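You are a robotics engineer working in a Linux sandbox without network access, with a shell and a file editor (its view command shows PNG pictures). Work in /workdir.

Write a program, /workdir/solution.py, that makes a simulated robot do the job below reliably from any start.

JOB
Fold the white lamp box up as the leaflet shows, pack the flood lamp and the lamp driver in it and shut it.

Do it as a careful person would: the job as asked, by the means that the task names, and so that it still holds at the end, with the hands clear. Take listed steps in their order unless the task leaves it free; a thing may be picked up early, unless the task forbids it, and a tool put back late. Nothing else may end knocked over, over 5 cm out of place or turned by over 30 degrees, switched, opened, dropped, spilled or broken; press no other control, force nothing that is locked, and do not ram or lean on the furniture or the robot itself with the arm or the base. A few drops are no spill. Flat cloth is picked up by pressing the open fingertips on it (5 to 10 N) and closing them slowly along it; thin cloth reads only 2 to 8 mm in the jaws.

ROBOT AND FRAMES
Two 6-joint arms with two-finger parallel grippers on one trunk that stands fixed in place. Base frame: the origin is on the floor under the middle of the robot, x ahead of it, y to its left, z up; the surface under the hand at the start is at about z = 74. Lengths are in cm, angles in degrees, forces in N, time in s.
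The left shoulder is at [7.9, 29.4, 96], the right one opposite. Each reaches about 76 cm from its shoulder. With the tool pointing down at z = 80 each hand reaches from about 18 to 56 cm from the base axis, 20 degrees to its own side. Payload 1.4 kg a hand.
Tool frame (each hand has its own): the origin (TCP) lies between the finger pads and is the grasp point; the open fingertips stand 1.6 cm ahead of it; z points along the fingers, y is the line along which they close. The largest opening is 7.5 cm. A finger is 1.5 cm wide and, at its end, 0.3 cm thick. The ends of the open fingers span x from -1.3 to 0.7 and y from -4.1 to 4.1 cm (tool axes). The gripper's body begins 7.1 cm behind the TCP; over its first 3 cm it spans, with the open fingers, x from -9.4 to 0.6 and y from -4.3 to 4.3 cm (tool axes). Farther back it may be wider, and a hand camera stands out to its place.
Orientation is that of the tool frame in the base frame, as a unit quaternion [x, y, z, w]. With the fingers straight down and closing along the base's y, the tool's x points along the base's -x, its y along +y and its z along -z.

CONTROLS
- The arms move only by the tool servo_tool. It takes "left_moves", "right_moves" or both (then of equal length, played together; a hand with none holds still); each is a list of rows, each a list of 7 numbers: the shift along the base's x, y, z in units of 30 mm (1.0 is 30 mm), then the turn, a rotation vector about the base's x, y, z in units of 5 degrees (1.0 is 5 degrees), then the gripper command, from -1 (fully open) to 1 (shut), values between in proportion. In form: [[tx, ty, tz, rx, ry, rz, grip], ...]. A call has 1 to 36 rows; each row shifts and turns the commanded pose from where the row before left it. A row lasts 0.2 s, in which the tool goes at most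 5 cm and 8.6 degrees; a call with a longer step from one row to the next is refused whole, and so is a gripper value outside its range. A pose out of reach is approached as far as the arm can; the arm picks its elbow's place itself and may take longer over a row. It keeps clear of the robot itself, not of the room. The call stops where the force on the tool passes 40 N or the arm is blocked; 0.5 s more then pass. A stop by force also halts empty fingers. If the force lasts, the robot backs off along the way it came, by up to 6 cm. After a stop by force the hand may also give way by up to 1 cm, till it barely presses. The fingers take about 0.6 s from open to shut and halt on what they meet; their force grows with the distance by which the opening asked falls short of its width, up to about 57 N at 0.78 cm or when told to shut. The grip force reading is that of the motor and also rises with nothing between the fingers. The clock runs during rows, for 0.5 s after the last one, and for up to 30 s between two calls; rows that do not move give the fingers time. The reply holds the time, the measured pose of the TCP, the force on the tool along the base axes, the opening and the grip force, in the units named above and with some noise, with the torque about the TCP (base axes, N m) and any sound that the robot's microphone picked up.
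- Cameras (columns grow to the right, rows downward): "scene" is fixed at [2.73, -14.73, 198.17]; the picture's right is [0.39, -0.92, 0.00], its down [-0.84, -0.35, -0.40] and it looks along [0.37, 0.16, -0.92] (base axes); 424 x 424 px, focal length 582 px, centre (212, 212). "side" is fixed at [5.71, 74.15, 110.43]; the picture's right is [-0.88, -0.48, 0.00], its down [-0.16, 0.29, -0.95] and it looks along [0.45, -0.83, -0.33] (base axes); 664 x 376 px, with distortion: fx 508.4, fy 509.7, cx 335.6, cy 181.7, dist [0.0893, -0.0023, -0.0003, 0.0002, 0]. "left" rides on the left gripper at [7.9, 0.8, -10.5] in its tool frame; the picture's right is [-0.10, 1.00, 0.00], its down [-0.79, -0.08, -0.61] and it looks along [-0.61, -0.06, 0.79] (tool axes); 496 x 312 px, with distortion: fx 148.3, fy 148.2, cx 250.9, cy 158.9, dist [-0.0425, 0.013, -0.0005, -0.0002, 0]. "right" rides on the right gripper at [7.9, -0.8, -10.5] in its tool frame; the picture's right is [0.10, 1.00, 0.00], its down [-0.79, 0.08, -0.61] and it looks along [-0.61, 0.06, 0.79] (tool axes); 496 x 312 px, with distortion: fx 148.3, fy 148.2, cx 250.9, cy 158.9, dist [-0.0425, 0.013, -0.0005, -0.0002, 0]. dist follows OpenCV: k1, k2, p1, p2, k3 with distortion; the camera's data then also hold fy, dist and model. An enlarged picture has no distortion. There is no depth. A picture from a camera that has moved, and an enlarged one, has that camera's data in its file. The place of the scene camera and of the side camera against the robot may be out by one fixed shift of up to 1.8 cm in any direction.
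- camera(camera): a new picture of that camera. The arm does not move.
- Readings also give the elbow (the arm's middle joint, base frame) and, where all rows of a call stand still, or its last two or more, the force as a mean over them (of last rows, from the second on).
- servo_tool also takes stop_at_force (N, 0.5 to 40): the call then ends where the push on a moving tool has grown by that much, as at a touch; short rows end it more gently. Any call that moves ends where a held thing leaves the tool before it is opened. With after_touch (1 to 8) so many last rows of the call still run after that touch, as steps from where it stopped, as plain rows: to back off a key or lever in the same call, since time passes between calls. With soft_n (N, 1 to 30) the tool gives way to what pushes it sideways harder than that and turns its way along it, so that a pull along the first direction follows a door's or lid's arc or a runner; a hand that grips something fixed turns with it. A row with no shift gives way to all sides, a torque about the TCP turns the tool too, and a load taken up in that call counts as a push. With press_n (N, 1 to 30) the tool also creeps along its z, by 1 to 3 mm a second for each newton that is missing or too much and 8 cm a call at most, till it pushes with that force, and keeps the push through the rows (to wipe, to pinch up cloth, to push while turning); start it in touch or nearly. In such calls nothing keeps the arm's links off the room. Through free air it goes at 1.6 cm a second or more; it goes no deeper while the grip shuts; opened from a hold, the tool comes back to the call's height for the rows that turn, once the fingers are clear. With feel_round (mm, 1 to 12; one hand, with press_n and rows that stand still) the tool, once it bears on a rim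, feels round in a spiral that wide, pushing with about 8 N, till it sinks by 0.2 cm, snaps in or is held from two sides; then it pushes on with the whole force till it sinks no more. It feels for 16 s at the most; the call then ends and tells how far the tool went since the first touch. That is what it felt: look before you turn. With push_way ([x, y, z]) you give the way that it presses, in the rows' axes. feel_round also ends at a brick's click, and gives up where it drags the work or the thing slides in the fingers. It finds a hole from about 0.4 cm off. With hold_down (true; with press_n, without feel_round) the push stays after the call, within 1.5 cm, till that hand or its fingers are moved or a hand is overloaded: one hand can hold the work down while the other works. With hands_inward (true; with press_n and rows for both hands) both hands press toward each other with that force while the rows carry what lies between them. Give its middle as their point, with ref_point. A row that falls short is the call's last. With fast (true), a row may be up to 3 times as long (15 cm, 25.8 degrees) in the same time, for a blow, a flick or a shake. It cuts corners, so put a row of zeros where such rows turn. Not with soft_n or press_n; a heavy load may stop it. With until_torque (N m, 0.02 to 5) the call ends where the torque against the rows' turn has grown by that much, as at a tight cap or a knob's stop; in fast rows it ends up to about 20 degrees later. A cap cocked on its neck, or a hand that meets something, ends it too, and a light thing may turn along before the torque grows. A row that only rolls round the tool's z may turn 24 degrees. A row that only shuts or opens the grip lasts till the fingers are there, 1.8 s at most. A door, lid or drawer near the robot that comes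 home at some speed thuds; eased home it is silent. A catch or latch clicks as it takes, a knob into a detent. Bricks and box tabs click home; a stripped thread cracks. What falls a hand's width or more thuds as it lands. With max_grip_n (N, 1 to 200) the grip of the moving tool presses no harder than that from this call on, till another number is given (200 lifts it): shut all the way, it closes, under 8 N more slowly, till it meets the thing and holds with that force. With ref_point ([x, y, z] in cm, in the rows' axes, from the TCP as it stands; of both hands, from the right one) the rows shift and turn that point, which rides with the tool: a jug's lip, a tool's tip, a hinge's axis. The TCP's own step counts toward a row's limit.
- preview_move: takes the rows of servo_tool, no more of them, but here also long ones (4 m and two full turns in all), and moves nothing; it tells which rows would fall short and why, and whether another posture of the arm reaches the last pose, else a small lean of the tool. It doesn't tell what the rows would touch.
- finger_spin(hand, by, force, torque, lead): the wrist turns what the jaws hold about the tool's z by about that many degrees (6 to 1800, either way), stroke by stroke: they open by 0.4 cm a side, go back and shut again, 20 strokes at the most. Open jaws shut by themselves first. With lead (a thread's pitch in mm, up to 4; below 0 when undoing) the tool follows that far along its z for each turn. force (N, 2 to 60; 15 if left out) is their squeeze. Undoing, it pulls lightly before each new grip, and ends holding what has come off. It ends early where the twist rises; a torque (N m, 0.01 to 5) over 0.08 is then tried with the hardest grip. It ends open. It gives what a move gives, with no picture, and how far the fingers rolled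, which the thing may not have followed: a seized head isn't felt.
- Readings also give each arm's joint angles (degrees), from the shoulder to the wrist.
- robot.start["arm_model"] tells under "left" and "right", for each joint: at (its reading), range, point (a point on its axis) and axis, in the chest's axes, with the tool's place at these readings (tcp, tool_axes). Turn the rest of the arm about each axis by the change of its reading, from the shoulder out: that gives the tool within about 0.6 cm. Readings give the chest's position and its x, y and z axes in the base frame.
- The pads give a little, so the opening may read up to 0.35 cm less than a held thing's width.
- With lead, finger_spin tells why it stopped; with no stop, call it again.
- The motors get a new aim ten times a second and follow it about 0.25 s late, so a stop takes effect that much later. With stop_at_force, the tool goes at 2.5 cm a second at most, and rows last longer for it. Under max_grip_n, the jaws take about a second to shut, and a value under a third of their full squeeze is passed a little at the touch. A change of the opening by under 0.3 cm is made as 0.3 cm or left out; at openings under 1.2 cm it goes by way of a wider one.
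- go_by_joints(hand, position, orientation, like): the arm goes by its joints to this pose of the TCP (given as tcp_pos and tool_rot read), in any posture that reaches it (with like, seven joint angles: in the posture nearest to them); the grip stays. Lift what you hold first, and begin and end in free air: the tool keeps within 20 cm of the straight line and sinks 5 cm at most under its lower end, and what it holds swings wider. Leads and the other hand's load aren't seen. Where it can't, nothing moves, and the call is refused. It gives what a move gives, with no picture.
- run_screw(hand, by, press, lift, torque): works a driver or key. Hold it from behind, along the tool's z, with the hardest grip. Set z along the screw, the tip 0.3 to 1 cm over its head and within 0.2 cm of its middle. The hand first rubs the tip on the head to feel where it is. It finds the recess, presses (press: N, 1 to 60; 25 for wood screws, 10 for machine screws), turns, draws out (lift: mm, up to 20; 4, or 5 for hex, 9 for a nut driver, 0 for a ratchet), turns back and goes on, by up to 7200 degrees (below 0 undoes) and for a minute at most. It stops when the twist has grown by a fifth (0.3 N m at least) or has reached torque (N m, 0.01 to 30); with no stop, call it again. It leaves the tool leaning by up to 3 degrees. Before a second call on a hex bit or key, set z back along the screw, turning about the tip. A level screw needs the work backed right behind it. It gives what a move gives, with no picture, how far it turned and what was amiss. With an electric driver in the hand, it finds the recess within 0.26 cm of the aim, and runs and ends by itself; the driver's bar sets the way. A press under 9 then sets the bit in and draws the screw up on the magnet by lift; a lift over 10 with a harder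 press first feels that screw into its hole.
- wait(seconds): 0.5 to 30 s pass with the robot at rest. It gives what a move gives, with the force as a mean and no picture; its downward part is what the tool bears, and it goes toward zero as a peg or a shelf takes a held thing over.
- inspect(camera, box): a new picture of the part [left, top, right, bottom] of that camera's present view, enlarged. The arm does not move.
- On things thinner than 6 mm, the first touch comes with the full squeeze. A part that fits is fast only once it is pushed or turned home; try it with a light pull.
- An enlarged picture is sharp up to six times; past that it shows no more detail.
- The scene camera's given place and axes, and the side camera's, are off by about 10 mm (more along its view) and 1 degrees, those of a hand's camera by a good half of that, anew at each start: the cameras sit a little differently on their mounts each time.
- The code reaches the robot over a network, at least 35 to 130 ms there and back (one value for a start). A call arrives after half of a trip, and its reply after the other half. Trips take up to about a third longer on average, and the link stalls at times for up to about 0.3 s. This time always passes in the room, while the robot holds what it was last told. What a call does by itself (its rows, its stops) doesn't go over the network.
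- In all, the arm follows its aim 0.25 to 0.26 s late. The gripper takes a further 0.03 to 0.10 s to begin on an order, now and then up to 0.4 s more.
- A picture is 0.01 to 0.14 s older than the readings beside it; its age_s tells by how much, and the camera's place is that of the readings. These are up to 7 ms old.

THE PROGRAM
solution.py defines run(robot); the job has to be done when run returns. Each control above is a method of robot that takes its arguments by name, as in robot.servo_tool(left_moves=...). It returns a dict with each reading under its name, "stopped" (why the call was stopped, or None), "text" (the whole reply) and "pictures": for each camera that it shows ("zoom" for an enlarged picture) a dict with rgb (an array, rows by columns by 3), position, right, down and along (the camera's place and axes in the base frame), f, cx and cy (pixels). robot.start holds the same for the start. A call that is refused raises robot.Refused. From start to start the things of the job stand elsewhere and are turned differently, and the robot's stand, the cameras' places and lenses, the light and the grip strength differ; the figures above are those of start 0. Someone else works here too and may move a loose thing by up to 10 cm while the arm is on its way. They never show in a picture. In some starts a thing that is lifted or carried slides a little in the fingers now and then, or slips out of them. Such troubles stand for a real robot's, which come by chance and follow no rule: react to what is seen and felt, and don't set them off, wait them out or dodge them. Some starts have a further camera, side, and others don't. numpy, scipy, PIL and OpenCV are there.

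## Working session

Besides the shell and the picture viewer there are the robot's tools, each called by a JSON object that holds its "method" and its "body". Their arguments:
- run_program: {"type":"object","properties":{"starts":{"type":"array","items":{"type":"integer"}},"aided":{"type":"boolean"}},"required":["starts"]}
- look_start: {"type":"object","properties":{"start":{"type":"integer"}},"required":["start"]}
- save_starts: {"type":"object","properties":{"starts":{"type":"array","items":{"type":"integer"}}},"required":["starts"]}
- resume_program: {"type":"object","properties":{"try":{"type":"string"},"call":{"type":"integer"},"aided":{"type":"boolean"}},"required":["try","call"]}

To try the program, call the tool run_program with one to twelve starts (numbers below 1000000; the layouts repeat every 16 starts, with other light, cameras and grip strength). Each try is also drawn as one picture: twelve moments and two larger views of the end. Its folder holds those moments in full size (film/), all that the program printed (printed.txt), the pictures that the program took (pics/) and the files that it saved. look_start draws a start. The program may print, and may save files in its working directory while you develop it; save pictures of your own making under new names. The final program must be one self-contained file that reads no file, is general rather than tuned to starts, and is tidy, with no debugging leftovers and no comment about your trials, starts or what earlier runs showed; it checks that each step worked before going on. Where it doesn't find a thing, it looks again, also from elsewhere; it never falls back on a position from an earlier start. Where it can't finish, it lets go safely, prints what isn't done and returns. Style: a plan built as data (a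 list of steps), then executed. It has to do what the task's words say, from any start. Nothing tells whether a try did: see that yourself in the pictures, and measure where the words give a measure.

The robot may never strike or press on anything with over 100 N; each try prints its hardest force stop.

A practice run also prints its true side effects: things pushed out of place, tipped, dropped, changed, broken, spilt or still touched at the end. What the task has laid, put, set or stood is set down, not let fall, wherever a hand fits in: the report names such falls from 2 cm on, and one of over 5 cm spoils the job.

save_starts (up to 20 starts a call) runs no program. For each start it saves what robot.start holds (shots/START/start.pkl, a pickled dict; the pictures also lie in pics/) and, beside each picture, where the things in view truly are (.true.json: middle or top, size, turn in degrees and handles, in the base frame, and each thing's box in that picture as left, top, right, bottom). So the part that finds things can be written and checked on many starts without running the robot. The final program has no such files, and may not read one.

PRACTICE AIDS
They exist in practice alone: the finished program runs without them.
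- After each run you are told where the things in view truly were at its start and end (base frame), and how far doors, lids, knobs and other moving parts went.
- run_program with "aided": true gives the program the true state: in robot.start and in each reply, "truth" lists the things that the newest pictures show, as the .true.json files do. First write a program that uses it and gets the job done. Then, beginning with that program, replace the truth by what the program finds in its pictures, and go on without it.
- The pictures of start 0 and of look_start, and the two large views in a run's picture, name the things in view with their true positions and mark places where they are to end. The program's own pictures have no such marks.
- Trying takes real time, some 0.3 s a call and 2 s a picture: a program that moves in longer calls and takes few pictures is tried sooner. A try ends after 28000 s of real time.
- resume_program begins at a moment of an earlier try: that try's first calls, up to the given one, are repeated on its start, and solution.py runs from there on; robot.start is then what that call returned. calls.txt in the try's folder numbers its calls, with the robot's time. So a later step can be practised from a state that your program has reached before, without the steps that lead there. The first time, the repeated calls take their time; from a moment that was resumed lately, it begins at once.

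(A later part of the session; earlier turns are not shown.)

```bash
cd /workdir && cat src/a_core.py src/b_arms.py src/c_model.py
```

```text
"""Fold a roll-end mailer box, pack the flood lamp and the lamp driver in it and shut it.

Lengths are in cm and angles in degrees. The box frame has its origin under the middle of the box's
floor, x toward the lid, y toward the left side wall and z up. Hand poses are written for the left
hand and are mirrored for the right one.
"""
from typing import NamedTuple

import cv2
import numpy as np
from scipy.optimize import least_squares
from scipy.spatial.transform import Rotation

TABLE = 74.0
LEFT, RIGHT = 1, -1
NAME = {LEFT: 'left', RIGHT: 'right'}
DOWN = np.diag([-1.0, 1.0, -1.0])
TIP = np.array([0.05, 0.0, 1.6])
WIDEST = 7.5


class Trouble(Exception):
    """A step cannot be done."""


def vec(*values):
    return np.array(values, float)


def turn(x=0.0, y=0.0, z=0.0):
    """The rotation matrix of a rotation vector in degrees."""
    return Rotation.from_rotvec([x, y, z], degrees=True).as_matrix()


def turn_of(matrix):
    return Rotation.from_matrix(matrix).as_rotvec(degrees=True)


def cos(angle):
    return np.cos(np.radians(angle))


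def sin(angle):
    return np.sin(np.radians(angle))


def wrap(angle, period=360.0):
    return (angle + period / 2) % period - period / 2


class Pose(NamedTuple):
    """Where the fingertips are, how the hand is turned and opened, and the force with which it pushes."""
    tip: np.ndarray
    axes: np.ndarray
    gap: float = 0.0
    push: np.ndarray = np.zeros(3)

    def toward(self, other, share):
        axes = turn(*turn_of(other.axes @ self.axes.T) * share) @ self.axes
        return Pose(self.tip + (other.tip - self.tip) * share, axes, self.gap + (other.gap - self.gap) * share,
                    self.push + (other.push - self.push) * share)


class Frame:
    """A place and a heading on the table."""

    def __init__(self, x=0.0, y=0.0, yaw=0.0):
        self.x, self.y, self.yaw = float(x), float(y), float(yaw)
        self.origin, self.axes = vec(x, y, TABLE), turn(z=yaw)

    def to_base(self, points):
        return np.asarray(points, float) @ self.axes.T + self.origin

    def from_base(self, points):
        return (np.asarray(points, float) - self.origin) @ self.axes

    def pose(self, side, x, y, z, yaw=0.0, ahead=0.0, out=0.0, gap=0.0, push=(0, 0, 0)):
        """Fingertips at (x, y, z); the hand is turned by yaw and then leans ahead (+x) and out (+y)."""
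        axes = self.axes @ turn(-side * out, ahead) @ turn(z=side * yaw) @ DOWN
        return Pose(self.to_base([x, side * y, z]), axes, gap, self.axes @ (vec(1, side, 1) * push))


FLANGE = np.array([4.36, 0.0, 16.64])
UPPER_ARM, FOREARM, WRIST_LINK, FOREARM_BEND = 26.4, 25.22, 7.4, 13.76
JOINT_RANGE = np.array([[-148, 173], [-88, 118], [2, 175], [-88, 88], [2, 178], [-118, 118]])
STIFFNESS = np.array([80.0, 80.0, 80.0, 10.0, 10.0, 10.0])
FRICTION = np.array([0.15, 0.8, 0.6, 1.1, 0.9, 1.0])


def forward(side, joints):
    """The tool's place and axes for six joint angles, and a point on and the way of each joint's axis."""
    swing = turn(z=-side * joints[0])
    base = vec(6, 30 * side, 96)
    shoulder = base + swing @ vec(2, 0, 0)
    elbow = shoulder + swing @ turn(y=joints[1])[:, 2] * UPPER_ARM
    cuff = elbow + swing @ turn(y=joints[1] + joints[2] - FOREARM_BEND)[:, 2] * FOREARM
    link = swing @ turn(y=sum(joints[1:4]))
    wrist = cuff + link[:, 2] * WRIST_LINK
    axes = link @ turn(x=side * (90 - joints[4])) @ turn(z=-side * joints[5])
    ways = [vec(0, 0, -side), swing[:, 1], swing[:, 1], swing[:, 1], -side * link[:, 0], -side * axes[:, 2]]
    return wrist + axes @ FLANGE, axes, np.array([base, shoulder, elbow, cuff, wrist, wrist]), np.array(ways)


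def inverse(side, place, axes):
    """The joint angles for a tool pose, and the margin in degrees by which the arm reaches it."""
    wrist = place - axes @ FLANGE - vec(6, 30 * side, 96)
    bearing = np.degrees(np.arctan2(wrist[1], wrist[0]))
    pitch, roll, spin = Rotation.from_matrix(turn(z=-bearing) @ axes).as_euler('YXZ', degrees=True)
    pitch %= 360
    far, high = np.hypot(*wrist[:2]) - 2 - WRIST_LINK * sin(pitch), wrist[2] - WRIST_LINK * cos(pitch)
    span = np.hypot(far, high)
    bend = np.degrees(np.arccos(np.clip((span ** 2 - UPPER_ARM ** 2 - FOREARM ** 2) / (2 * UPPER_ARM * FOREARM), -1, 1)))
    shoulder = np.degrees(np.arctan2(far, high) - np.arctan2(FOREARM * sin(bend), UPPER_ARM + FOREARM * cos(bend)))
    elbow = bend + FOREARM_BEND
    joints = vec(-side * bearing, shoulder, elbow, pitch - shoulder - elbow, 90 - side * roll, -side * spin)
    margin = min(np.min(joints - JOINT_RANGE[:, 0]), np.min(JOINT_RANGE[:, 1] - joints), 4 * (UPPER_ARM + FOREARM - span))
    return joints, margin


class Arm:
    """One soft arm. It turns a wanted pose into a command that allows for joint errors, friction and load."""

    def __init__(self, side, reading):
        self.side, self.name = side, NAME[side]
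        self.errors = np.zeros(6)
        self.note(reading)
        self.aim = self.pose()
        self.rest()

    def note(self, reading):
        self.place = vec(*reading[self.name + '_tcp_pos'])
        self.axes = Rotation.from_quat(reading[self.name + '_tool_rot']).as_matrix()
        self.joints = inverse(self.side, self.place, self.axes)[0]
        self.gap, self.force = reading[self.name + '_finger_gap'], vec(*reading[self.name + '_wrist_force'])

    def pose(self):
        place, axes = forward(self.side, self.joints + self.errors)[:2]
        return Pose(place + axes @ TIP, axes, self.gap)

    def rest(self):
        """After a stop the robot's command is the measured pose."""
        self.aim = self.pose()._replace(gap=self.aim.gap)
        self.command, self.wanted, self.lead = (self.place, self.axes), self.joints, np.zeros(6)

    def correct(self, errors):
        """Takes over new joint errors, without moving."""
        place, axes = forward(self.side, self.joints_for(self.aim)[0] + errors)[:2]
        self.errors, self.aim = errors, self.aim._replace(tip=place + axes @ TIP, axes=axes)

    def joints_for(self, pose):
        joints, margin = inverse(self.side, pose.tip - pose.axes @ TIP, pose.axes)
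        return joints - self.errors, margin

    def give(self, joints, push):
        """How far the joints give way when the fingertips push with this force."""
        place, axes, points, ways = forward(self.side, joints)
        return np.degrees(np.cross(ways, place + axes @ TIP - points) @ push / 100 / STIFFNESS)

    def row(self, pose):
        joints = self.joints_for(pose)[0]
        wanted = joints + self.give(joints, pose.push)
        self.lead = np.clip(self.lead + 4 * (wanted - self.wanted), -FRICTION, FRICTION)
        place, axes = forward(self.side, wanted + self.lead)[:2]
        shift, rotation = place - self.command[0], turn_of(axes @ self.command[1].T)
        self.aim, self.wanted, self.command = pose, wanted, (place, axes)
        return [float(v) for v in (*shift / 3, *rotation / 5, np.clip(1 - 2 * pose.gap / WIDEST, -1, 1))]


class Arms(dict):
    """Both arms, by side."""

    def __init__(self, robot):
        super().__init__({side: Arm(side, robot.start) for side in NAME})
        self.robot, self.reading = robot, robot.start

    def move(self, ways, step=3.5, swing=7.0):
        """ways: for each side a list of poses. The hands pass their n-th poses together."""
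        paths = {side: [self[side].aim] for side in ways}
        for k in range(max(map(len, ways.values()))):
            legs = {side: (paths[side][-1], way[min(k, len(way) - 1)]) for side, way in ways.items()}
            count = int(np.ceil(max(max(np.linalg.norm(b.tip - a.tip) / step, np.linalg.norm(turn_of(b.axes @ a.axes.T)) / swing, 0.1)
                                    for a, b in legs.values())))
            for side, (a, b) in legs.items():
                paths[side] += [a.toward(b, n / count) for n in range(1, count + 1)]
        for first in range(1, len(next(iter(paths.values()))), 36):
            rows = {NAME[side] + '_moves': [self[side].row(pose) for pose in path[first:first + 36]] for side, path in paths.items()}
            every = np.array(sum(rows.values(), []))
            long_rows = np.linalg.norm(every[:, :3], axis=1).max() > 1.65 or np.linalg.norm(every[:, 3:6], axis=1).max() > 1.7
            self.reading = self.robot.servo_tool(**rows, **({'fast': True} if long_rows else {}))
            for arm in self.values():
                arm.note(self.reading)
            if self.reading['stopped'] or 'out of reach' in self.reading['text']:
                for side in ways:
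                    self[side].rest()
                return False
        return True


CARD = 0.15
HALF_WIDTH, HALF_LENGTH, HEIGHT = 5.1, 8.58, 6.19
EAR_HINGE, WING_HINGE, LID_DEPTH = 8.35, 7.75, 9.93


def mirrored(points, sx=1, sy=1):
    return [(sx * x, sy * y) for x, y in points]


def symmetric(half):
    return half + mirrored(half[::-1], sy=-1)


def cut_pattern():
    """The flat blank: for each panel its parent, a point on its crease, its outward way and its outline."""
    ear = [(5.3, 8.35), (5.3, 12.5), (5.7, 12.93), (9.6, 12.93), (11.05, 10.45), (11.15, 8.35)]
    wing = [(11.5, 7.75), (11.8, 9.2), (12.6, 10.5), (14.1, 12.1), (15.8, 12.98), (19.05, 12.98), (20.9, 7.75)]
    corner = [(24.55 + 2.3 * sin(a), 5.03 + 2.3 * cos(a)) for a in (0, 30, 60, 90)]
    notch = [(-11.27, 1.05), (-10.53, 0.74), (-10.22, 0.0)]
    panels = {
        'floor': (None, None, None, symmetric([(-5.1, 8.58), (5.1, 8.58)])),
        'back': ('floor', (5.1, 0), (1, 0), symmetric([(5.1, 8.35), (11.3, 8.35)])),
        'front': ('floor', (-5.1, 0), (-1, 0), symmetric([(-5.1, 8.35), (-11.27, 8.35)] + notch)),
        'lid': ('back', (11.3, 0), (1, 0), symmetric([(11.3, 7.75), (21.23, 7.75)])),
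        'tuck': ('lid', (21.23, 0), (1, 0), symmetric([(21.23, 7.33)] + corner))}
    for side, name in NAME.items():
        for part, parent, crease, outline in (
                ('front ear', 'front', 8.35, mirrored(ear, sx=-1)),
                ('back ear', 'back', 8.35, ear),
                ('wing', 'lid', 7.75, wing),
                ('outer', 'floor', 8.58, [(5.2, 8.58), (5.2, 14.77), (-5.2, 14.77), (-5.2, 8.58)]),
                ('top', name + ' outer', 14.77, [(4.9, 14.77), (4.9, 15.26), (-4.9, 15.26), (-4.9, 14.77)]),
                ('inner', name + ' top', 15.26, [(4.9, 15.26), (4.65, 21.15), (-4.65, 21.15), (-4.9, 15.26)])):
            panels[f'{name} {part}'] = (parent, (0, side * crease), (0, side), mirrored(outline, sy=side))
    return panels


PANELS = cut_pattern()


def rim(name, spacing):
    """Points along a panel's outline in the flat blank, with the outward direction at each."""
    outline = np.array(PANELS[name][3], float)
    sense = np.sign(cv2.contourArea(outline.astype(np.float32), True))
    points, ways = [], []
    for a, b in zip(outline, np.roll(outline, -1, axis=0)):
        length = np.linalg.norm(b - a)
        count = int(round(length / spacing))
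        points += [(*(a + (b - a) * (k + 0.5) / count), CARD / 2) for k in range(count)]
        ways += [(sense * (b[1] - a[1]) / max(length, 1e-6), sense * (a[0] - b[0]) / max(length, 1e-6), 0)] * count
    return np.reshape(points, (-1, 3)), np.reshape(ways, (-1, 3))


def on_blank(points, margin=0.0):
    """Which of these points of the box frame lie on the flat blank, or within margin of it."""
    outlines = [np.float32(panel[3]) for panel in PANELS.values()]
    return np.array([max(cv2.pointPolygonTest(o, (float(p[0]), float(p[1])), True) for o in outlines) >= -margin for p in points])


def blank_outline():
    points, ways = map(np.vstack, zip(*(rim(name, 0.35) for name in PANELS)))
    free = ~on_blank(points + 0.6 * ways, 0.4)
    return points[free], ways[free]


OUTLINE, OUTWARD = blank_outline()
MIDDLE = np.array([5.0, 0.0, 0.0])
```

```bash
cd /workdir && cat src/d_view.py src/e_eyes.py
```

```text
class View:
    """A picture with its camera. axes holds the picture's right, down and viewing direction as columns."""

    def __init__(self, picture):
        self.rgb = np.asarray(picture['rgb'], np.float32)
        self.place = vec(*picture['position'])
        self.axes = Rotation.from_matrix(np.array([picture[k] for k in ('right', 'down', 'along')], float).T).as_matrix()
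        self.focal = vec(picture['f'], picture.get('fy') or picture['f'])
        self.centre = vec(picture['cx'], picture['cy'])
        self.lens = vec(*picture['dist']) if picture.get('dist') is not None else np.zeros(5)
        red, green, _ = cv2.split(cv2.GaussianBlur(self.rgb, (0, 0), 0.8))
        self.green = (green - red) / (green + red + 6)
        self.light = self.rgb[..., 0].copy()
        self.clear = np.ones(self.light.shape, np.float32)

    def nudged(self, change):
        """The camera's place and axes after a small shift and turn."""
        return self.place + change[:3], turn(*change[3:6]) @ self.axes

    def project(self, points, camera=None):
        """Pixel positions; far outside the picture for what lies behind or beside the camera."""
        place, axes = camera or (self.place, self.axes)
        local = (points - place) @ axes
        depth = np.maximum(local[..., 2], 0.4 * np.linalg.norm(local[..., :2], axis=-1) + 1e-6)
        x, y = local[..., 0] / depth, local[..., 1] / depth
        k1, k2, p1, p2, k3 = self.lens
        r2 = x * x + y * y
        scale = 1 + r2 * (k1 + r2 * (k2 + r2 * k3))
        bent = np.stack([x * scale + 2 * p1 * x * y + p2 * (r2 + 2 * x * x), y * scale + p1 * (r2 + 2 * y * y) + 2 * p2 * x * y], -1)
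        return bent * self.focal + self.centre

    @staticmethod
    def read(image, pixels):
        """Values at pixel positions, 0 outside the picture."""
        grid = (pixels.reshape(len(pixels), -1, 2) - 0.5).astype(np.float32)
        return cv2.remap(image, grid[..., 0], grid[..., 1], cv2.INTER_LINEAR).reshape(pixels.shape[:-1] + image.shape[2:])

    def card(self):
        """1 where the picture shows something white, -1 where it shows the green table, else 0."""
        table = self.green > 0.14
        white = (self.green < 0.07) & (self.light > 0.6 * np.percentile(self.light, 97))
        return (white.astype(np.float32) - table) * self.clear


def table_grid(cell, xs=(0.0, 90.0), ys=(-66.0, 66.0), z=TABLE):
    x, y = np.meshgrid(np.arange(*xs, cell), np.arange(*ys, cell), indexing='ij')
    return np.stack([x, y, np.full_like(x, z)], -1)


def search_blank(view):
    """The best place for the flat blank in one picture, over all places and headings, and its score."""
    cell, half = 0.5, 52
    grid = table_grid(cell, (-10, 76), (-62, 62))
    seen = view.read(view.card(), view.project(grid))
    best = (0.0, None)
    for yaw in range(-180, 180, 3):
        shape = np.zeros((2 * half + 1, 2 * half + 1), np.uint8)
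        for panel in PANELS.values():
            corners = (np.c_[panel[3], np.zeros(len(panel[3]))] - MIDDLE) @ turn(z=yaw).T / cell + half
            cv2.fillPoly(shape, [np.int32(corners[:, 1::-1].round())], 1)
        inside = shape - cv2.erode(shape, np.ones((15, 15)))
        outside = cv2.dilate(shape, np.ones((11, 11))) - shape
        scores = [cv2.matchTemplate(seen, np.float32(band / band.sum()), cv2.TM_CCORR) for band in (inside, outside)]
        score = np.minimum(scores[0], -scores[1])
        i, j = np.unravel_index(np.argmax(score), score.shape)
        if score[i, j] > best[0]:
            best = (float(score[i, j]), Frame(*(grid[i + half, j + half] - turn(z=yaw) @ MIDDLE)[:2], yaw))
    return best


def image_normals(view, points, outward, along, camera):
    """Pixel positions of edge points, and the unit direction across the edge, pointing outward."""
    pixels = view.project(points, camera)
    tangent = view.project(points + 0.05 * along, camera) - pixels
    normal = np.c_[tangent[:, 1], -tangent[:, 0]] / (np.linalg.norm(tangent, axis=1)[:, None] + 1e-9)
    return pixels, normal * np.sign(np.sum((view.project(points + 0.05 * outward, camera) - pixels) * normal, axis=1))[:, None]


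def fit_outline(view, blank):
    """Moves the camera till the flat blank's outline lies on the edges between card and table.

    Returns the camera's place and axes in the blank's frame, or None if too little of the outline fits.
    """
    points, outward = blank.to_base(OUTLINE), OUTWARD @ blank.axes.T
    change, index = np.zeros(6), np.arange(len(points))
    for reach in (18, 12, 8, 5, 3, 3):
        pixels, normal = image_normals(view, points, outward, np.cross([0, 0, 1], outward), view.nudged(change))
        steps = np.arange(-reach - 4, reach + 4.1, 0.5)
        line = pixels[:, None] + normal[:, None] * steps[:, None]
        light, green, clear = (view.read(image, line) for image in (view.light, view.green, view.clear))
        drop = (light[:, 5:-11] - light[:, 11:-5]) / (light[:, :-16] + 20)
        drop *= (green[:, 16:] > 0.12) & (green[:, :-16] < 0.08) & (clear[:, 16:] * clear[:, :-16] > 0.99)
        best = np.argmax(drop * (1 - 0.5 * np.abs(steps[8:-8]) / reach), axis=1)
        found = drop[index, best] > 0.25
        if found.sum() < 60:
            return None
        near = np.arange(-5, 6)
        slope = np.maximum(light[index[:, None], best[:, None] + 7 + near] - light[index[:, None], best[:, None] + 9 + near], 0) ** 2
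        target = pixels + normal * (steps[8:-8][best] + 0.5 * slope @ near / (slope.sum(axis=1) + 1e-9))[:, None]

        def misfit(c):
            across = np.sum((view.project(points[found], view.nudged(c)) - target[found]) * normal[found], axis=1)
            return np.r_[across, c * vec(0.3, 0.3, 0.3, 0.1, 0.1, 0.1)]
        result = least_squares(misfit, change, loss='cauchy', f_scale=max(0.4, reach / 8))
        change = result.x
    if np.sum(np.abs(result.fun[:-6]) < 0.7) < max(110, 0.8 * found.sum()):
        return None
    place, axes = view.nudged(change)
    return blank.from_base(place), blank.axes.T @ axes


FINGER = ((1.6, -0.5, 0.27), (-1.0, -3.1, 0.7), (-2.6, -5.2, 1.3), (-4.3, -9.0, 2.0), (-7.0, -9.8, 2.5))
FINGER_ENDS = np.array([[0.6, 3.88, 1.55], [0.6, -3.88, 1.55]])
SIZE = {'flood lamp': (5.6, 5.0, 2.4), 'lamp driver': (7.0, 3.2, 1.8)}


def corners(xs, ys, zs):
    return np.array([(x, y, z) for x in xs for y in ys for z in zs], float)


def hand_parts(gap, whole):
    """Convex pieces of a hand in its tool frame: those its own camera sees, or the whole of it."""
    parts = [np.vstack([corners((x, 0.6), (k * gap / 2, k * (gap / 2 + thick)), (z,)) for z, x, thick in pair])
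             for k in (1, -1) for pair in zip(FINGER, FINGER[1:])]
    parts.append(corners((-9.8, 0.8), (-4.8, 4.8), (-5.6, -9.5)))
    if whole:
        parts += [corners((-7.6, -1.1), (-3.3, 3.3), (-9, -21)), corners((-2, 8), (-1.4, 1.4), (-11.4, -13)),
                  corners((7, 10.8), (-2.2, 2.2), (-10, -13.7))]
    return parts


class HandCamera:
    """A hand's camera: its mount as told, and what has been learned about the mount's error."""

    def __init__(self, arm, picture):
        view = View(picture)
        self.arm, self.error, self.fingertips = arm, np.zeros(6), None
        self.place, self.axes = (view.place - arm.place) @ arm.axes, arm.axes.T @ view.axes

    def mount(self, error):
        return self.place + error[:3], turn(*error[3:]) @ self.axes

    def joints(self, view):
        """The arm's joint readings when this picture was taken."""
        axes = view.axes @ self.axes.T
        return inverse(self.arm.side, view.place - axes @ self.place, axes)[0]

    def pose(self, joints, joint_errors, mount_error):
        place, axes = forward(self.arm.side, joints + joint_errors)[:2]
        mount_place, mount_axes = self.mount(mount_error)
        return place + axes @ mount_place, axes @ mount_axes

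    def find_fingertips(self, views):
        """Where the open fingertips show in enlarged pictures that have different backgrounds."""
        view, mount = views[0], self.mount(np.zeros(6))
        ends, roots = view.project(FINGER_ENDS, mount), view.project(FINGER_ENDS + [0, 0, -2], mount)
        dark = np.ones(view.light.shape, bool)
        for other in views:
            grey = other.green < 0.1
            shade = np.percentile(other.light[-len(dark) // 6:][grey[-len(dark) // 6:]], 30)
            dark &= grey & (cv2.GaussianBlur(other.light, (0, 0), 1.0) < 1.5 * shade + 22)
        _, labels = cv2.connectedComponents(cv2.morphologyEx(np.uint8(dark), cv2.MORPH_OPEN, np.ones((3, 3))))
        rows, columns = np.nonzero(np.isin(labels, labels[-1][labels[-1] > 0]))
        pixels, scale = np.c_[columns, rows] + 0.5, np.linalg.norm(ends[0] - ends[1]) / 7.76
        found = []
        for end, root in zip(ends, roots):
            near = pixels[np.linalg.norm(pixels - end, axis=1) < 2.5 * scale]
            if len(near) < 0.1 * scale ** 2:
                return
            ahead = near @ (end - root) / np.linalg.norm(end - root)
            found.append(near[ahead > ahead.max() - 0.12 * scale].mean(axis=0))
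        span = np.subtract(*found) - (ends[0] - ends[1])
        if abs(span[0]) < 0.8 * scale and abs(span[1]) < 0.25 * scale:
            self.fingertips = (view, np.array(found), scale)

    def fingertip_misfit(self, error):
        if self.fingertips is None:
            return np.zeros(4)
        view, found, scale = self.fingertips
        return np.ravel(view.project(FINGER_ENDS, self.mount(error)) - found) / scale / 0.03


class Eyes:
    """Takes pictures, learns the errors of joints and camera mounts from them, and finds things."""

    def __init__(self, robot, arms):
        self.robot, self.arms = robot, arms
        self.cameras = {side: HandCamera(arms[side], robot.start['pictures'][NAME[side]]) for side in NAME}
        self.sightings, self.blanks = [], []

    def look(self, side, part=None):
        """A new picture of a hand's camera, placed where the camera truly is, with the hands masked."""
        camera = self.cameras[side]
        if part:
            view = View(self.robot.inspect(camera=NAME[side], box=part)['pictures']['zoom'])
        else:
            view = View(self.robot.camera(camera=NAME[side])['pictures'][NAME[side]])
        view.side, view.joints = side, camera.joints(view)
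        self.place(view)
        for arm in self.arms.values():
            self.mask(view, arm, whole=arm.side != side)
        return view

    def place(self, view):
        camera = self.cameras[view.side]
        view.place, view.axes = camera.pose(view.joints, camera.arm.errors, camera.error)

    @staticmethod
    def mask(view, arm, whole):
        place, axes, joints, _ = forward(arm.side, (arm.joints if whole else view.joints) + arm.errors)
        parts = [part @ axes.T + place for part in hand_parts(arm.gap, whole)]
        if whole:
            cube = corners(*[(-3.6, 3.6)] * 3)
            parts += [cube + a + (b - a) * t for a, b in zip(joints[2:4], joints[3:5]) for t in np.linspace(0, 1, 6)]
        hidden = np.zeros(view.light.shape, np.uint8)
        for part in parts:
            if np.max((part - view.place) @ view.axes[:, 2] / np.linalg.norm(part - view.place, axis=1)) > 0.4:
                cv2.fillConvexPoly(hidden, cv2.convexHull(np.int32(view.project(part))), 1)
        view.clear[cv2.dilate(hidden, np.ones((7, 7))) > 0] = 0

    def find_blank(self, views, guess=None):
        """The flat blank's place from pictures taken while it lay still. Each of them also calibrates its arm."""
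        seen = []
        for view in views:
            fit = guess and fit_outline(view, guess)
            if not fit:
                score, rough = search_blank(view)
                fit = score > 0.25 and fit_outline(view, rough)
            if fit:
                axes = view.axes @ fit[1].T
                yaw = np.degrees(np.arctan2(axes[1, 0], axes[0, 0]))
                guess = Frame(*(view.place - turn(z=yaw) @ fit[0])[:2], yaw)
                seen.append((view.side, view.joints, *fit, len(self.blanks)))
        if not seen:
            return None
        self.sightings += seen
        self.blanks.append(vec(guess.x, guess.y, guess.yaw))
        self.calibrate()
        for view in views:
            self.place(view)
        return Frame(*self.blanks[-1])

    def calibrate(self):
        spread = vec(1.0, 1.5, 1.5, 2.0, 2.0, 3.0, 0.4, 0.4, 0.4, 0.4, 0.4, 0.4)

        def misfit(values):
            errors, blanks = dict(zip(NAME, values[:24].reshape(2, 12))), [Frame(*b) for b in values[24:].reshape(-1, 3)]
            terms = [errors[side] / spread for side in NAME] + [self.cameras[side].fingertip_misfit(errors[side][6:]) for side in NAME]
            for side, joints, place, axes, when in self.sightings:
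                told_place, told_axes = self.cameras[side].pose(joints, errors[side][:6], errors[side][6:])
                terms += [(blanks[when].to_base(place) - told_place) / 0.18, turn_of(blanks[when].axes @ axes @ told_axes.T) / 0.35]
            return np.concatenate(terms)
        first = np.concatenate([np.r_[self.arms[side].errors, self.cameras[side].error] for side in NAME] + self.blanks)
        result = least_squares(misfit, first, loss='soft_l1', f_scale=2.0, max_nfev=12)
        for side, errors in zip(NAME, result.x[:24].reshape(2, 12)):
            self.arms[side].correct(errors[:6])
            self.cameras[side].error = errors[6:]
        self.blanks = list(result.x[24:].reshape(-1, 3))
        self.fit = result.fun
```

```bash
cd /workdir && cat dev/rep.py dev/h.py; cat /tmp/s1.py
```

```text
"""Offline replica (development only)."""
import mujoco, numpy as np, cv2, sys
from PIL import Image
from scipy.spatial import ConvexHull
exec(open('/workdir/dev/base.py').read() + open('/workdir/dev/kin.py').read())
T = 0.15
def f(v, k=0.01): return ' '.join(f'{x * k:.6f}' for x in np.ravel(v))
def arc(c, r, a0, a1, n=5): return [(c[0] + r * np.cos(a), c[1] + r * np.sin(a)) for a in np.radians(np.linspace(a0, a1, n))]
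def rect(u0, u1, v0, v1): return [(u0, v0), (u1, v0), (u1, v1), (u0, v1)]
PAN = {'box': (None, None, None, [rect(-8.55, 8.55, -5.1, 5.1)], 0),
       'front wall': ('box', (0, -5.1), (-1, 0), [rect(-8.35, 8.35, -11.27, -5.1)], 16.7),
       'back wall': ('box', (0, 5.1), (1, 0), [rect(-8.35, 8.35, 5.1, 11.3)], 16.7),
       'lid': ('back wall', (0, 11.3), (1, 0), [rect(-7.75, 7.75, 11.3, 21.23)], 15.5),
       'tuck flap': ('lid', (0, 21.23), (1, 0), [[(-7.33, 21.23), (7.33, 21.23)] + arc((5.03, 24.55), 2.3, 0, 90) + arc((-5.03, 24.55), 2.3, 90, 180)], 14.7)}
for nm, s in (('left', -1), ('right', 1)):
    M = lambda P, t=1: [(s * u, t * v) for u, v in P]
    ear = [(8.35, 5.3), (12.5, 5.3), (12.93, 5.7), (12.93, 9.6), (10.45, 11.05), (8.35, 11.15)]
    PAN[nm + ' front ear'] = ('front wall', (s * 8.35, 0), (0, -s), [M(ear, -1)], 5.85)
    PAN[nm + ' back ear'] = ('back wall', (s * 8.35, 0), (0, -s), [M(ear)], 5.85)
    PAN[nm + ' outer wall'] = ('box', (s * 8.58, 0), (0, -s), [M(rect(8.58, 14.77, -5.2, 5.2))], 10.4)
    PAN[nm + ' wall top'] = (nm + ' outer wall', (s * 14.77, 0), (0, -s), [M(rect(14.77, 15.26, -4.9, 4.9))], 9.8)
    PAN[nm + ' inner wall'] = (nm + ' wall top', (s * 15.26, 0), (0, -s), [M([(15.26, -4.9), (21.15, -4.65), (21.15, 4.65), (15.26, 4.9)])], 9.8)
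    PAN[nm + ' lid wing'] = ('lid', (s * 7.75, 0), (0, -s), [M([(7.75, 11.5), (9.2, 11.8), (10.5, 12.6), (12.1, 14.1), (12.98, 15.8), (12.98, 19.05), (7.75, 20.9)])], 9.4)
FING = [(1.6, -0.5, 0.27), (-1, -3.1, 0.7), (-2.6, -5.2, 1.3), (-4.3, -9.0, 2.0), (-5.6, -9.8, 2.4)]
def xml(P):
    meshes = []; 
    def mesh(V):
        meshes.append(f'<mesh name="m{len(meshes)}" vertex="{f(V)}"/>'); return f'm{len(meshes) - 1}'
    def panel(n):
        par, pv, ax, polys, L = PAN[n]
        if par is None: o = f'<body name="box" pos="{f([P["x"], P["y"], 74 + T / 2])}" euler="0 0 {P["yaw"]}"><freejoint name="box"/>'
        else: o = f'<body name="{n}"><joint name="{n}" pos="{f([*pv, 0])}" axis="{ax[0]} {ax[1]} 0" range="{P["lo"]} {P["hi"]}" stiffness="{P["m"] * L / 100 / np.radians(P["ey"])}" damping="{P["damp"] * L / 10}" armature="{P["arm"]}"/>'
        for Q in polys: o += f'<geom name="{n}" class="card" mesh="{mesh([(u, v, z) for u, v in Q for z in (-T / 2, T / 2)])}"/>'
        return o + ''.join(panel(k) for k in PAN if PAN[k][0] == n) + '</body>'
    def arm(h):
        s = SIDE[h]; fr = [0.3, 1.3, 0.9, 0.22, 0.18, 0.2]; am = [.032, .032, .032, .0018, .0018, .0018]; kd = [5, 5, 5, 1.5, 1.5, 1.5]; kp = [80, 80, 80, 10, 10, 10]
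        J = lambda i, ax, ref=0: f'<joint name="{h}{i}" axis="{ax}" ref="{ref}" frictionloss="{fr[i] * P["fric"]}" armature="{am[i]}" damping="{kd[i]}" stiffness="{kp[i]}" solreffriction="0.004 1" solimpfriction="0.99 0.999 0.001"/>'
        B = lambda n, p: f'<body name="{h}{n}" pos="{f(p)}" gravcomp="1">'
        o = B('a', (6, 30 * s, 96)) + J(0, f'0 0 {-s}') + '<geom class="arm" type="cylinder" size=".035 .03" mass=".2"/>'
        o += B('b', (2, 0, 0)) + J(1, '0 1 0') + '<geom class="arm" type="capsule" fromto="0 0 0 0 0 .264" size=".035" mass="1.3"/>'
        o += B('c', (0, 0, 26.4)) + J(2, '0 1 0') + f'<geom class="arm" type="capsule" fromto="0 0 0 {f(ry(-13.76) @ A(0, 0, 25.22))}" size=".033" mass=".9"/>'
        o += B('d', ry(-13.76) @ A(0, 0, 25.22)) + J(3, '0 1 0') + '<geom class="arm" type="capsule" fromto="0 0 0 -.04 0 .07" size=".03" mass=".45"/>'
        o += B('e', (0, 0, 7.4)) + J(4, f'{-s} 0 0', 90) + '<geom class="arm" type="cylinder" pos="0 0 .005" size=".03 .035" mass=".35"/>'
        o += B('f', (0, 0, 0)) + J(5, f'0 0 {-s}') + '<geom class="arm" type="cylinder" pos="0 0 .06" size=".029 .025" mass=".4"/>'
        o += B('tool', (4.36, 0, 16.64)) + f'<geom name="{h} body" class="arm" type="box" pos="{f((-4.4, 0, -8.1))}" size="{f((5, 4.3, 1))}" mass=".2"/>'
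        o += f'<geom name="{h} stalk" class="arm" type="capsule" fromto="{f((-2, 0, -12.4, 8, .8 * s, -12))}" size=".005" mass=".01"/><geom name="{h} cam" class="arm" type="box" pos="{f((8.9, .8 * s, -11.8))}" euler="0 -37.7 0" size=".012 .012 .012" mass=".03"/>'
        for k in (1, -1):
            o += B(f'fin{k}', (0, 0, 0)) + f'<joint name="{h}g{k}" type="slide" axis="0 {k} 0" range="0 .0375" armature=".5" damping="150" solreflimit="0.004 1"/>'
            for i, (a, b) in enumerate(zip(FING, FING[1:])):
                o += f'<geom name="{h} finger{k}.{i}" class="fin" mass=".015" mesh="{mesh([(x, k * y, z) for z, x0, t in (a, b) for x in (x0, .6) for y in (0, t)])}"/>'
            o += f'<geom name="{h} slide{k}" class="fin" type="box" mass=".01" pos="{f((-4.4, k * 1.2, -6.3))}" size="{f((5, 1.2, .7))}"/></body>'
        return o + '</body>' * 7
    W = panel('box'); arms = ''
    for h, bit in (('left', 2), ('right', 4)): arms += arm(h).replace('class="arm"', f'class="arm" contype="{bit}" conaffinity="{7 - bit}"').replace('class="fin"', f'class="fin" contype="{bit}" conaffinity="{7 - bit}"')
    items = ''.join(f'<body name="{n}" pos="{f((*P[n][:2], 74 + z[2] / 2))}" euler="0 0 {P[n][2]}"><freejoint name="{n}"/><geom name="{n}" type="box" size="{f(A(*z) / 2)}" mass="{m}" rgba="{c}" friction=".6"/></body>' for n, z, m, c in (('flood lamp', (5.6, 5, 2.4), .08, '.8 .7 .1 1'), ('lamp driver', (7, 3.2, 1.8), .05, '.3 .4 .8 1')))
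    return f'''<mujoco><option timestep="0.002" integrator="implicitfast" cone="elliptic" impratio="{P["imp"]}"><flag multiccd="enable"/></option>
<default><geom solref="0.004 1" solimp="0.95 0.99 0.001"/><default class="card"><geom type="mesh" density="{P["dens"]}" friction="{P["mu"]}" rgba=".95 .95 .9 1"/></default>
<default class="arm"><geom rgba=".4 .4 .45 1" friction=".5"/></default><default class="fin"><geom type="mesh" rgba=".6 .35 .3 1" friction="{P["muf"]}"/></default></default>
<asset>{"".join(meshes)}</asset><worldbody><geom name="table" type="plane" pos="0 0 .74" size="1 1 .1" friction="{P["mut"]}" rgba=".1 .4 .3 1"/>
<geom name="platform" type="box" pos="0 0 .86" size=".15 .42 .03" contype="0" conaffinity="6" rgba=".3 .3 .3 1" group="3"/>{W}{items}{arms}</worldbody>
<equality>{"".join(f'<joint joint1="{h}g1" joint2="{h}g-1" solref="0.004 1"/>' for h in SIDE)}</equality>
<actuator>{"".join(f'<position name="{h}{k}" joint="{h}g{k}" kp="14000" forcerange="-57 57"/>' for h in SIDE for k in (1, -1))}</actuator></mujoco>'''
DEF = dict(x=33, y=0, yaw=-90, m=0.5, ey=12, hard=0.05, damp=0.002, arm=2e-5, dens=330, mu=0.5, mut=0.5, muf=1.0, imp=10, fric=1.0, lo=-60, hi=175, err=0.0, seed=0, angles={})
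DEF['flood lamp'] = (30, 32, 10); DEF['lamp driver'] = (30, -32, 20)
class Refused(Exception): pass
class Robot:
    Refused = Refused
    def __init__(s, **kw):
        s.P = P = {**DEF, **kw}; s.m = m = mujoco.MjModel.from_xml_string(xml(P)); s.d = d = mujoco.MjData(m); s.rng = np.random.default_rng(P['seed'])
        s.qa = {h: [m.joint(f'{h}{i}').qposadr[0] for i in range(6)] for h in SIDE}; s.names = [n for n in PAN if n != 'box']
        s.ca = np.array([m.joint(n).qposadr[0] for n in s.names]); s.k0 = m.qpos_spring[s.ca].copy()
        s.off = {h: s.rng.normal(size=6) * P['err'] * A(.2, .2, .3, .5, .5, .8) for h in SIDE}
        s.cmd = {}; s.aim = {}; s.q = {}; s.g = {h: -1. for h in SIDE}; s.hits = {}; s.frames = []; s.fmax = 0; s.rec = 0; s.locked = set()
        for h in SIDE:
            s.cmd[h] = (A(32, 20 * SIDE[h], 95), DOWN.copy()); s.aim[h] = ik(h, *s.cmd[h])[0]; s.q[h] = [s.aim[h].copy() for _ in range(3)]
            d.qpos[s.qa[h]] = m.qpos_spring[s.qa[h]] = np.radians(s.aim[h] + s.off[h])
            for k in (1, -1): d.joint(f'{h}g{k}').qpos = d.actuator(f'{h}{k}').ctrl = .0375
        for n, a in P['angles'].items(): d.joint(n).qpos = m.qpos_spring[m.joint(n).qposadr[0]] = np.radians(a)
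        mujoco.mj_forward(m, d); s.start = s.reply()
    def tick(s, n):
        m, d, P = s.m, s.d, s.P
        for _ in range(n):
            for h in SIDE:
                Q = s.q[h]; Q[0] += (s.aim[h] - Q[0]) * .2; Q[1] += (Q[0] - Q[1]) * .2
                m.qpos_spring[s.qa[h]] = np.radians(Q[1] + s.off[h])
                for k in (1, -1): d.actuator(f'{h}{k}').ctrl = (1 - s.g[h]) / 2 * .0375 - .004 * (s.g[h] > .99)
            for _ in range(2):
                mujoco.mj_step(m, d, 4)
                q = d.qpos[s.ca]; mid = q * (1 - P['hard']); e = np.radians(P['ey']); m.qpos_spring[s.ca] = np.clip(m.qpos_spring[s.ca], mid - e, mid + e)
            for i in range(d.ncon):
                a, b = (m.geom(g).name for g in d.contact.geom[i])
                if a.split(' ')[0] in SIDE and a not in PAN or b.split(' ')[0] in SIDE and b not in PAN or not a or not b: s.hits[tuple(sorted((a or 'arm', b or 'arm')))] = 1
            if s.rec and int(d.time / s.rec) != int((d.time - .016) / s.rec): s.snap()
    def servo_tool(s, left_moves=None, right_moves=None, stop_at_force=None, fast=False, **kw):
        M = {h: np.array(r, float) for h, r in (('left', left_moves), ('right', right_moves)) if r is not None}; stopped = None; text = ''
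        for r in M.values():
            if len(r) > 36 or np.linalg.norm(r[:, :3], axis=1).max() * 3 > 5 * (3 if fast else 1) + 1e-6 or np.linalg.norm(r[:, 3:6], axis=1).max() * 5 > 8.6 * (3 if fast else 1): raise Refused(str(r))
        for i in range(len(next(iter(M.values())))):
            a = {}
            for h, r in M.items():
                p, R = s.cmd[h]; s.cmd[h] = (p + r[i, :3] * 3, Rot.from_rotvec(r[i, 3:6] * 5, degrees=True).as_matrix() @ R); s.g[h] = r[i, 6]
                q, mg = ik(h, *s.cmd[h]); w = s.cmd[h][0] - s.cmd[h][1] @ A(4.36, 0, 16.64)
                if mg < 0 or w[0] < 23 and w[2] < 100: text = f'LIMIT {h} {q.round()} wrist {w.round()}'
                a[h] = (s.aim[h].copy(), np.clip(q, LIMITS[:, 0], LIMITS[:, 1]))
            for k in range(1, 7):
                for h in M: s.aim[h] = a[h][0] + (a[h][1] - a[h][0]) * k / 6
                s.tick(2)
        s.tick(36); return s.reply(stopped, text)
    def wait(s, seconds): s.tick(int(seconds / .016)); return s.reply()
    def camera(s, camera): s.tick(6); return s.reply()
    def inspect(s, camera, box): return s.camera(camera)
    def angles(s): return dict(zip(s.names, np.degrees(s.d.qpos[s.ca])))
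    def reply(s, stopped=None, text=''):
        d = s.d; r = dict(stopped=stopped, text=text, clock=round(d.time, 1), pictures={})
        for h in SIDE:
            q = np.degrees(d.qpos[s.qa[h]]) - s.off[h]; p, R, _ = fk(h, q); F = np.zeros(3); w = np.zeros(6)
            for i in range(d.ncon):
                for sg, g in zip((-1, 1), d.contact.geom[i]):
                    if s.m.body(s.m.geom_bodyid[g]).name.startswith(h) and s.m.geom(g).name not in PAN:
                        mujoco.mj_contactForce(s.m, d, i, w); F += sg * d.contact.frame[i].reshape(3, 3).T @ w[:3]
            r.update({h + '_tcp_pos': p, h + '_tool_rot': Rot.from_matrix(R).as_quat(), h + '_wrist_force': F.round(1), h + '_finger_gap': round(d.joint(h + 'g1').qpos[0] * 200, 2), h + '_finger_force': 0, h + '_joint angles': np.insert(q, 2, 0)})
        r['truth'] = [dict(name='white lamp box ' + n, now=a) for n, a in s.angles().items()]
        for n, k in (('box', 'white lamp box'), ('flood lamp',) * 2, ('lamp driver',) * 2):
            R = d.body(n).xmat.reshape(3, 3); r['truth'].append(dict(name=k, centre=[round(x, 1) for x in d.body(n).xpos * 100], yaw=round(np.degrees(np.arctan2(R[1, 0], R[0, 0])), 1), tilt=round(np.degrees(np.arccos(min(1, R[2, 2]))))))
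        return r
    VIEW = dict(az=150, el=25, at=(0, 0, 5), half=20)
    def snap(s, label='', **kw):
        V = {**s.VIEW, **kw}; m, d = s.m, s.d; w, h = 400, 300
        R = rz(V['az']) @ ry(-V['el']); c = d.body('box').xpos * 100 + A(*V['at']); k = w / 2 / V['half']
        Z = np.full((h, w), -1e9); I = np.zeros((h, w, 3)); G = np.full((h, w), -1); I[:] = (.1, .35, .27)
            t = m.geom_type[g]; z = m.geom_size[g]
            if t == 0 or m.geom_group[g] == 3 or m.body(m.geom_bodyid[g]).name[-2:] in ('ta', 'tb', 'tc'): continue
            if t == 7: i = m.geom_dataid[g]; X = m.mesh_vert[m.mesh_vertadr[i]:m.mesh_vertadr[i] + m.mesh_vertnum[i]]
            elif t == 6: X = np.array([(a, b, e) for a in (-1, 1) for b in (-1, 1) for e in (-1, 1)]) * z
            else: X = np.array([(z[0] * np.cos(a), z[0] * np.sin(a), e * z[1]) for a in np.arange(8) * np.pi / 4 for e in (-1, 1)])
            X = ((X @ d.geom_xmat[g].reshape(3, 3).T + d.geom_xpos[g]) * 100 - c) @ R; H = ConvexHull(X)
            for tri, eq in zip(H.simplices, H.equations):
                if eq[0] < .02: continue
                uv = np.c_[w / 2 + X[tri, 1] * k, h / 2 - X[tri, 2] * k]; mk = np.zeros((h, w), np.uint8); cv2.fillConvexPoly(mk, (uv * 16).astype(np.int32), 1, 8, 4); yy, xx = np.nonzero(mk)
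                zz = np.minimum(-(eq[3] + eq[1] * (xx - w / 2) / k + eq[2] * (h / 2 - yy) / k) / eq[0], X[tri, 0].max()); ok = zz > Z[yy, xx]; yy, xx = yy[ok], xx[ok]
                Z[yy, xx] = zz[ok]; G[yy, xx] = g; I[yy, xx] = m.geom_rgba[g, :3] * (.55 + .45 * abs(eq[:3] @ A(.6, -.4, .7)))
        I[1:, 1:][(G[1:, 1:] != G[:-1, 1:]) | (G[1:, 1:] != G[1:, :-1])] *= .5
        im = (I * 255).clip(0, 255).astype(np.uint8); cv2.putText(im, f'{label} {d.time:.1f}', (4, 14), 0, .45, (255, 255, 0)); s.frames.append(im)
    def sheet(s, cols=4, n=16):
        F = s.frames if len(s.frames) <= n else [s.frames[int(i)] for i in np.linspace(0, len(s.frames) - 1, n)]; F = F + [F[0] * 0] * (-len(F) % cols)
        Image.fromarray(np.vstack([np.hstack(F[i:i + cols]) for i in range(0, len(F), cols)])).save('/workdir/pics/m.png')
"""harness for the replica: exec the src parts, with truth-based seeing"""
import sys, time, os; sys.path.insert(0, '/workdir/dev')
import rep
from rep import Robot
for p in ('a_core', 'b_arms'): exec(open(f'/workdir/src/{p}.py').read())
def short(n): return ''.join(w[0] for w in n.split()) if ' ' in n else n
class Rig:
    def __init__(s, verbose=1, **kw):
        s.r = Robot(**kw); s.a = Arms(s.r); s.v = verbose; s.see()
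    def see(s):
        t = rep.truth(s.r.reply()); b = t['box']; s.box = Frame(*b['centre'][:2], b['yaw'] + 90); s.ang = s.r.angles(); s.tilt = b['tilt']
    def P(s, *a, **k): return s.box.pose(*a, **k)
    def go(s, L=None, R=None, tag='', snap=0, **k):
        ways = {side: [w if isinstance(w, Pose) else s.P(side, *w) for w in W] for side, W in ((1, L), (-1, R)) if W}
        s.r.hits = {}; s.a.move(ways, **k); t = s.a.reading['text']
        if snap: s.r.snap(tag)
        if s.v and (tag or t):
            b = rep.truth(s.r.reply())['box']
            print(tag, f"{s.r.d.time:.0f}s", *[f"{NAME[side][0]}{s.box.from_base(s.a[side].pose().tip).round(1)}F{s.a[side].force}" for side in ways], {short(k): round(v) for k, v in s.r.angles().items() if abs(v) > 1}, *b['centre'][:2], round(b['yaw'] + 90, 1), b['tilt'], t,
                  sorted({'-'.join(short(x) if x in rep.PAN else x.split('.')[0] for x in k) for k in s.r.hits}) if s.v > 1 else '')
exec(open('/workdir/dev/h.py').read())
def hold(g,side,x,y,o,F=15,other=None):
    k='L' if side>0 else 'R'; kw={}
    g.go(**{k:[(x,y,2)+o]}); g.go(**{k:[(x,y,.15)+o,(x,y,.15)+o+(0,(0,0,-F/2)),(x,y,.15)+o+(0,(0,0,-F))]},step=.8)
def flick(g,side,edge,n,o,radius,angles,push=5,keep=4,step=6,snap=0):
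    n=vec(*n,0); e=vec(*edge,0)+n*.3; k='L' if side>0 else 'R'
    def P(p,F=(0,0,0)): return tuple(p)+o+(0,F)
    g.go(**{k:[P(e+n*.7+[0,0,2])]})
    g.go(**{k:[P(e+n*.7),P(e+n*.7,(0,0,-5))]},step=.8)
    z=g.box.from_base(g.a[side].pose().tip)[2]; e[2]=z
    m=vec(np.sign(n[0]),0,0) if abs(n[0])>.7 else vec(0,1,0)
    W=[P(e,-n*push-[0,0,N]) for N in (5,3.5,2,.5,-1)]
    W+=[P(e+m*radius*(cos(a)-1)+[0,0,radius*sin(a)],-keep*(n*cos(a)+[0,0,sin(a)])) for a in angles]
    g.go(**{k:W},step=step,tag='flick',snap=snap)
    p=g.box.from_base(g.a[side].aim.tip)*[1,side,1]
    g.go(**{k:[P(p+n*3+[0,0,2])]},tag='off',snap=snap)
def back(g,lean=7,angles=(15,30,45),keep=2,cy=9.5,**k):
    o=(-90,-3,35); g.go(R=[(-1,1,10)+o], L=[(21,cy+.3,8,65)]); hold(g,-1,-1,1,o)
    flick(g,1,(20.9-(cy-7.75)*.354,cy),(.943,.333),(65,-lean*.943,-lean*.333),15.3,angles,keep=keep,**k)
def front(g,lean=7,y=3,out=35,angles=(55,),**k):
    o=(-90,0,40); g.go(R=[(0,2,8)+o], L=[(-12.3,y+6,12,-90,lean,out)]); hold(g,-1,0,2,o)
    flick(g,1,(-11.27,y),(-1,0),(-90,lean,out),6.2,angles,**k)
def side(g,lean=7,x=-2.5,angles=(45,),yaw=0,r=7,**k):
    o=(-90,0,35); g.go(R=[(-1,0,8)+o], L=[(x,22,8,yaw,0,-lean)]); hold(g,-1,-1,0,o)
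    flick(g,1,(x,21.15),(0,1),(yaw,0,-lean),r,angles,**k)
def trial(a):
    fn,kw,P=a; g=Rig(x=28 if fn=='back' else 35,verbose=0,**P); globals()[fn](g,**kw); g.see()
    return '/'.join(f'{g.ang[k]:.0f}' for k in dict(back=('back wall','lid'),front=('front wall',),side=('left outer wall','left wall top','left inner wall'))[fn])
VAR=[dict(),dict(imp=3),dict(m=1.0),dict(m=1.0,imp=3),dict(fric=1.4,err=1,seed=1),dict(fric=.7,err=1,seed=2),dict(err=1,seed=3,imp=5)]
if __name__=='__main__':
    from multiprocessing import Pool
    with Pool(2) as p:
        for fn,kw in [('back',{}),('back',dict(keep=1.2)),('back',dict(angles=(22,45),step=7)),('front',{}),('front',dict(angles=(35,70))),('front',dict(angles=(80,),step=9)),('side',{}),('side',dict(angles=(70,),step=9)),('side',dict(angles=(50,),r=12,step=12))]:
            print(fn,kw,*p.map(trial,[(fn,kw,P) for P in VAR]))
```

View /workdir/start0/pics/000_scene.png

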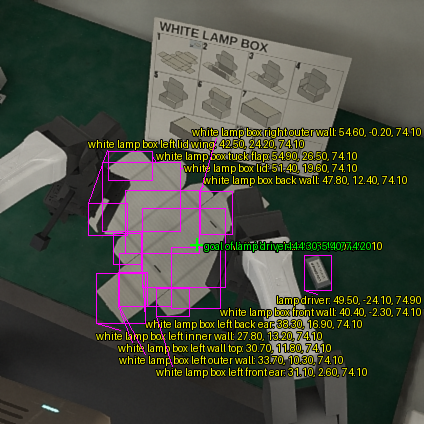

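```bash
cd /workdir && cat shots/0/pics/000_scene.true.json | head -c 3500; ls runs/015*; ls pics
```

```text
{"time_s": 0.0, "things": [{"name": "white lamp box", "centre": [44.1, 5.0, 74.1], "size": [17.1, 10.2, 0.2], "yaw": -27.0, "tilt": 0, "foot_top_z": [74.0, 74.2], "box": [142, 208, 225, 287]}, {"name": "flood lamp", "centre": [42.2, 34.8, 75.2], "size": [5.6, 5.0, 2.4], "yaw": 115.0, "tilt": 0, "foot_top_z": [74.0, 76.4]}, {"name": "white lamp box inside", "top": [44.3, 5.4, 74.2], "size": [13.2, 7.6], "yaw": -27.0}, {"name": "lamp driver", "centre": [49.5, -24.1, 74.9], "size": [7.0, 3.2, 1.8], "yaw": 42.0, "tilt": 0, "foot_top_z": [74.0, 75.8], "box": [304, 255, 331, 290]}, {"name": "white lamp box left back ear", "centre": [38.3, 16.9, 74.1], "handles": [[36.6, 17.3, 74.1]], "moves": "turns", "axis": [0.45, 0.89, 0.0], "pivot": [40.4, 16.1, 74.1], "now": 0.0, "shut_open": [90.0, 0.0], "box": [113, 233, 141, 264]}, {"name": "white lamp box left lid wing", "centre": [42.5, 24.2, 74.1], "handles": [[40.9, 26.0, 74.1]], "moves": "turns", "axis": [0.45, 0.89, 0.0], "pivot": [44.5, 23.0, 74.1], "now": 0.0, "shut_open": [90.0, 0.0], "box": [88, 203, 127, 235]}, {"name": "white lamp box left inner wall", "centre": [27.8, 13.2, 74.1], "handles": [[25.7, 14.3, 74.1]], "moves": "turns", "axis": [0.45, 0.89, 0.0], "pivot": [30.5, 11.9, 74.1], "now": -0.0, "shut_open": [90.0, 0.0], "box": [96, 273, 145, 323]}, {"name": "white lamp box left wall top", "centre": [30.7, 11.8, 74.1], "moves": "turns", "axis": [0.45, 0.89, 0.0], "pivot": [30.9, 11.7, 74.1], "now": -0.0, "shut_open": [90.0, 0.0], "box": [118, 272, 147, 306]}, {"name": "white lamp box left outer wall", "centre": [33.7, 10.3, 74.1], "moves": "turns", "axis": [0.45, 0.89, 0.0], "pivot": [36.4, 8.9, 74.1], "now": -0.0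, "shut_open": [90.0, 0.0], "box": [119, 253, 171, 306]}, {"name": "white lamp box front wall", "centre": [40.4, -2.3, 74.1], "moves": "turns", "axis": [-0.89, 0.45, 0.0], "pivot": [41.8, 0.5, 74.1], "now": 0.0, "shut_open": [90.0, 0.0], "box": [171, 247, 220, 308]}, {"name": "white lamp box left front ear", "centre": [31.1, 2.6, 74.1], "handles": [[29.7, 3.7, 74.1]], "moves": "turns", "axis": [0.45, 0.89, 0.0], "pivot": [33.0, 1.4, 74.1], "now": -0.0, "shut_open": [90.0, 0.0], "box": [156, 288, 189, 316]}, {"name": "white lamp box back wall", "centre": [47.8, 12.4, 74.1], "moves": "turns", "axis": [0.89, -0.45, 0.0], "pivot": [46.4, 9.6, 74.1], "now": -0.0, "shut_open": [90.0, 0.0], "box": [125, 190, 199, 253]}, {"name": "white lamp box lid", "centre": [51.4, 19.6, 74.1], "moves": "turns", "axis": [0.89, -0.45, 0.0], "pivot": [49.2, 15.1, 74.1], "now": -0.0, "shut_open": [90.0, 0.0], "box": [102, 162, 180, 231]}, {"name": "white lamp box right front ear", "centre": [50.0, -6.9, 74.1], "handles": [[51.6, -7.3, 74.1]], "moves": "turns", "axis": [-0.45, -0.89, 0.0], "pivot": [47.9, -6.1, 74.1], "now": -0.0, "shut_open": [90.0, 0.0]}, {"name": "white lamp box tuck flap", "centre": [54.9, 26.5, 74.1], "handles": [[55.8, 28.3, 74.1]], "moves": "turns", "axis": [0.89, -0.45, 0.0], "pivot": [53.7, 24.0, 74.1], "now": -0.0, "shut_open": [90.0, 0.0], "box": [108, 151, 152, 180]}, {"name": "white lamp box right outer wall", "centre": [54.6, -0.2, 74.1], "moves": "turns", "axis": [-0.45, -0.89, 0.0], "pivot": [51.8, 1.2, 74.1], "now": -0.0, "shut_open": [90.0, 0.0], "box": [200, 191, 232, 234]}]}runs/015_start22:
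calls.txt
film
film.png
log.pkl
pics
printed.txt
solution.py

runs/015_start6:
calls.txt
film
film.png
log.pkl
pics
printed.txt
solution.py
all_scene.png
all_top.png
blank_raw.png
m.png
m2.png
```

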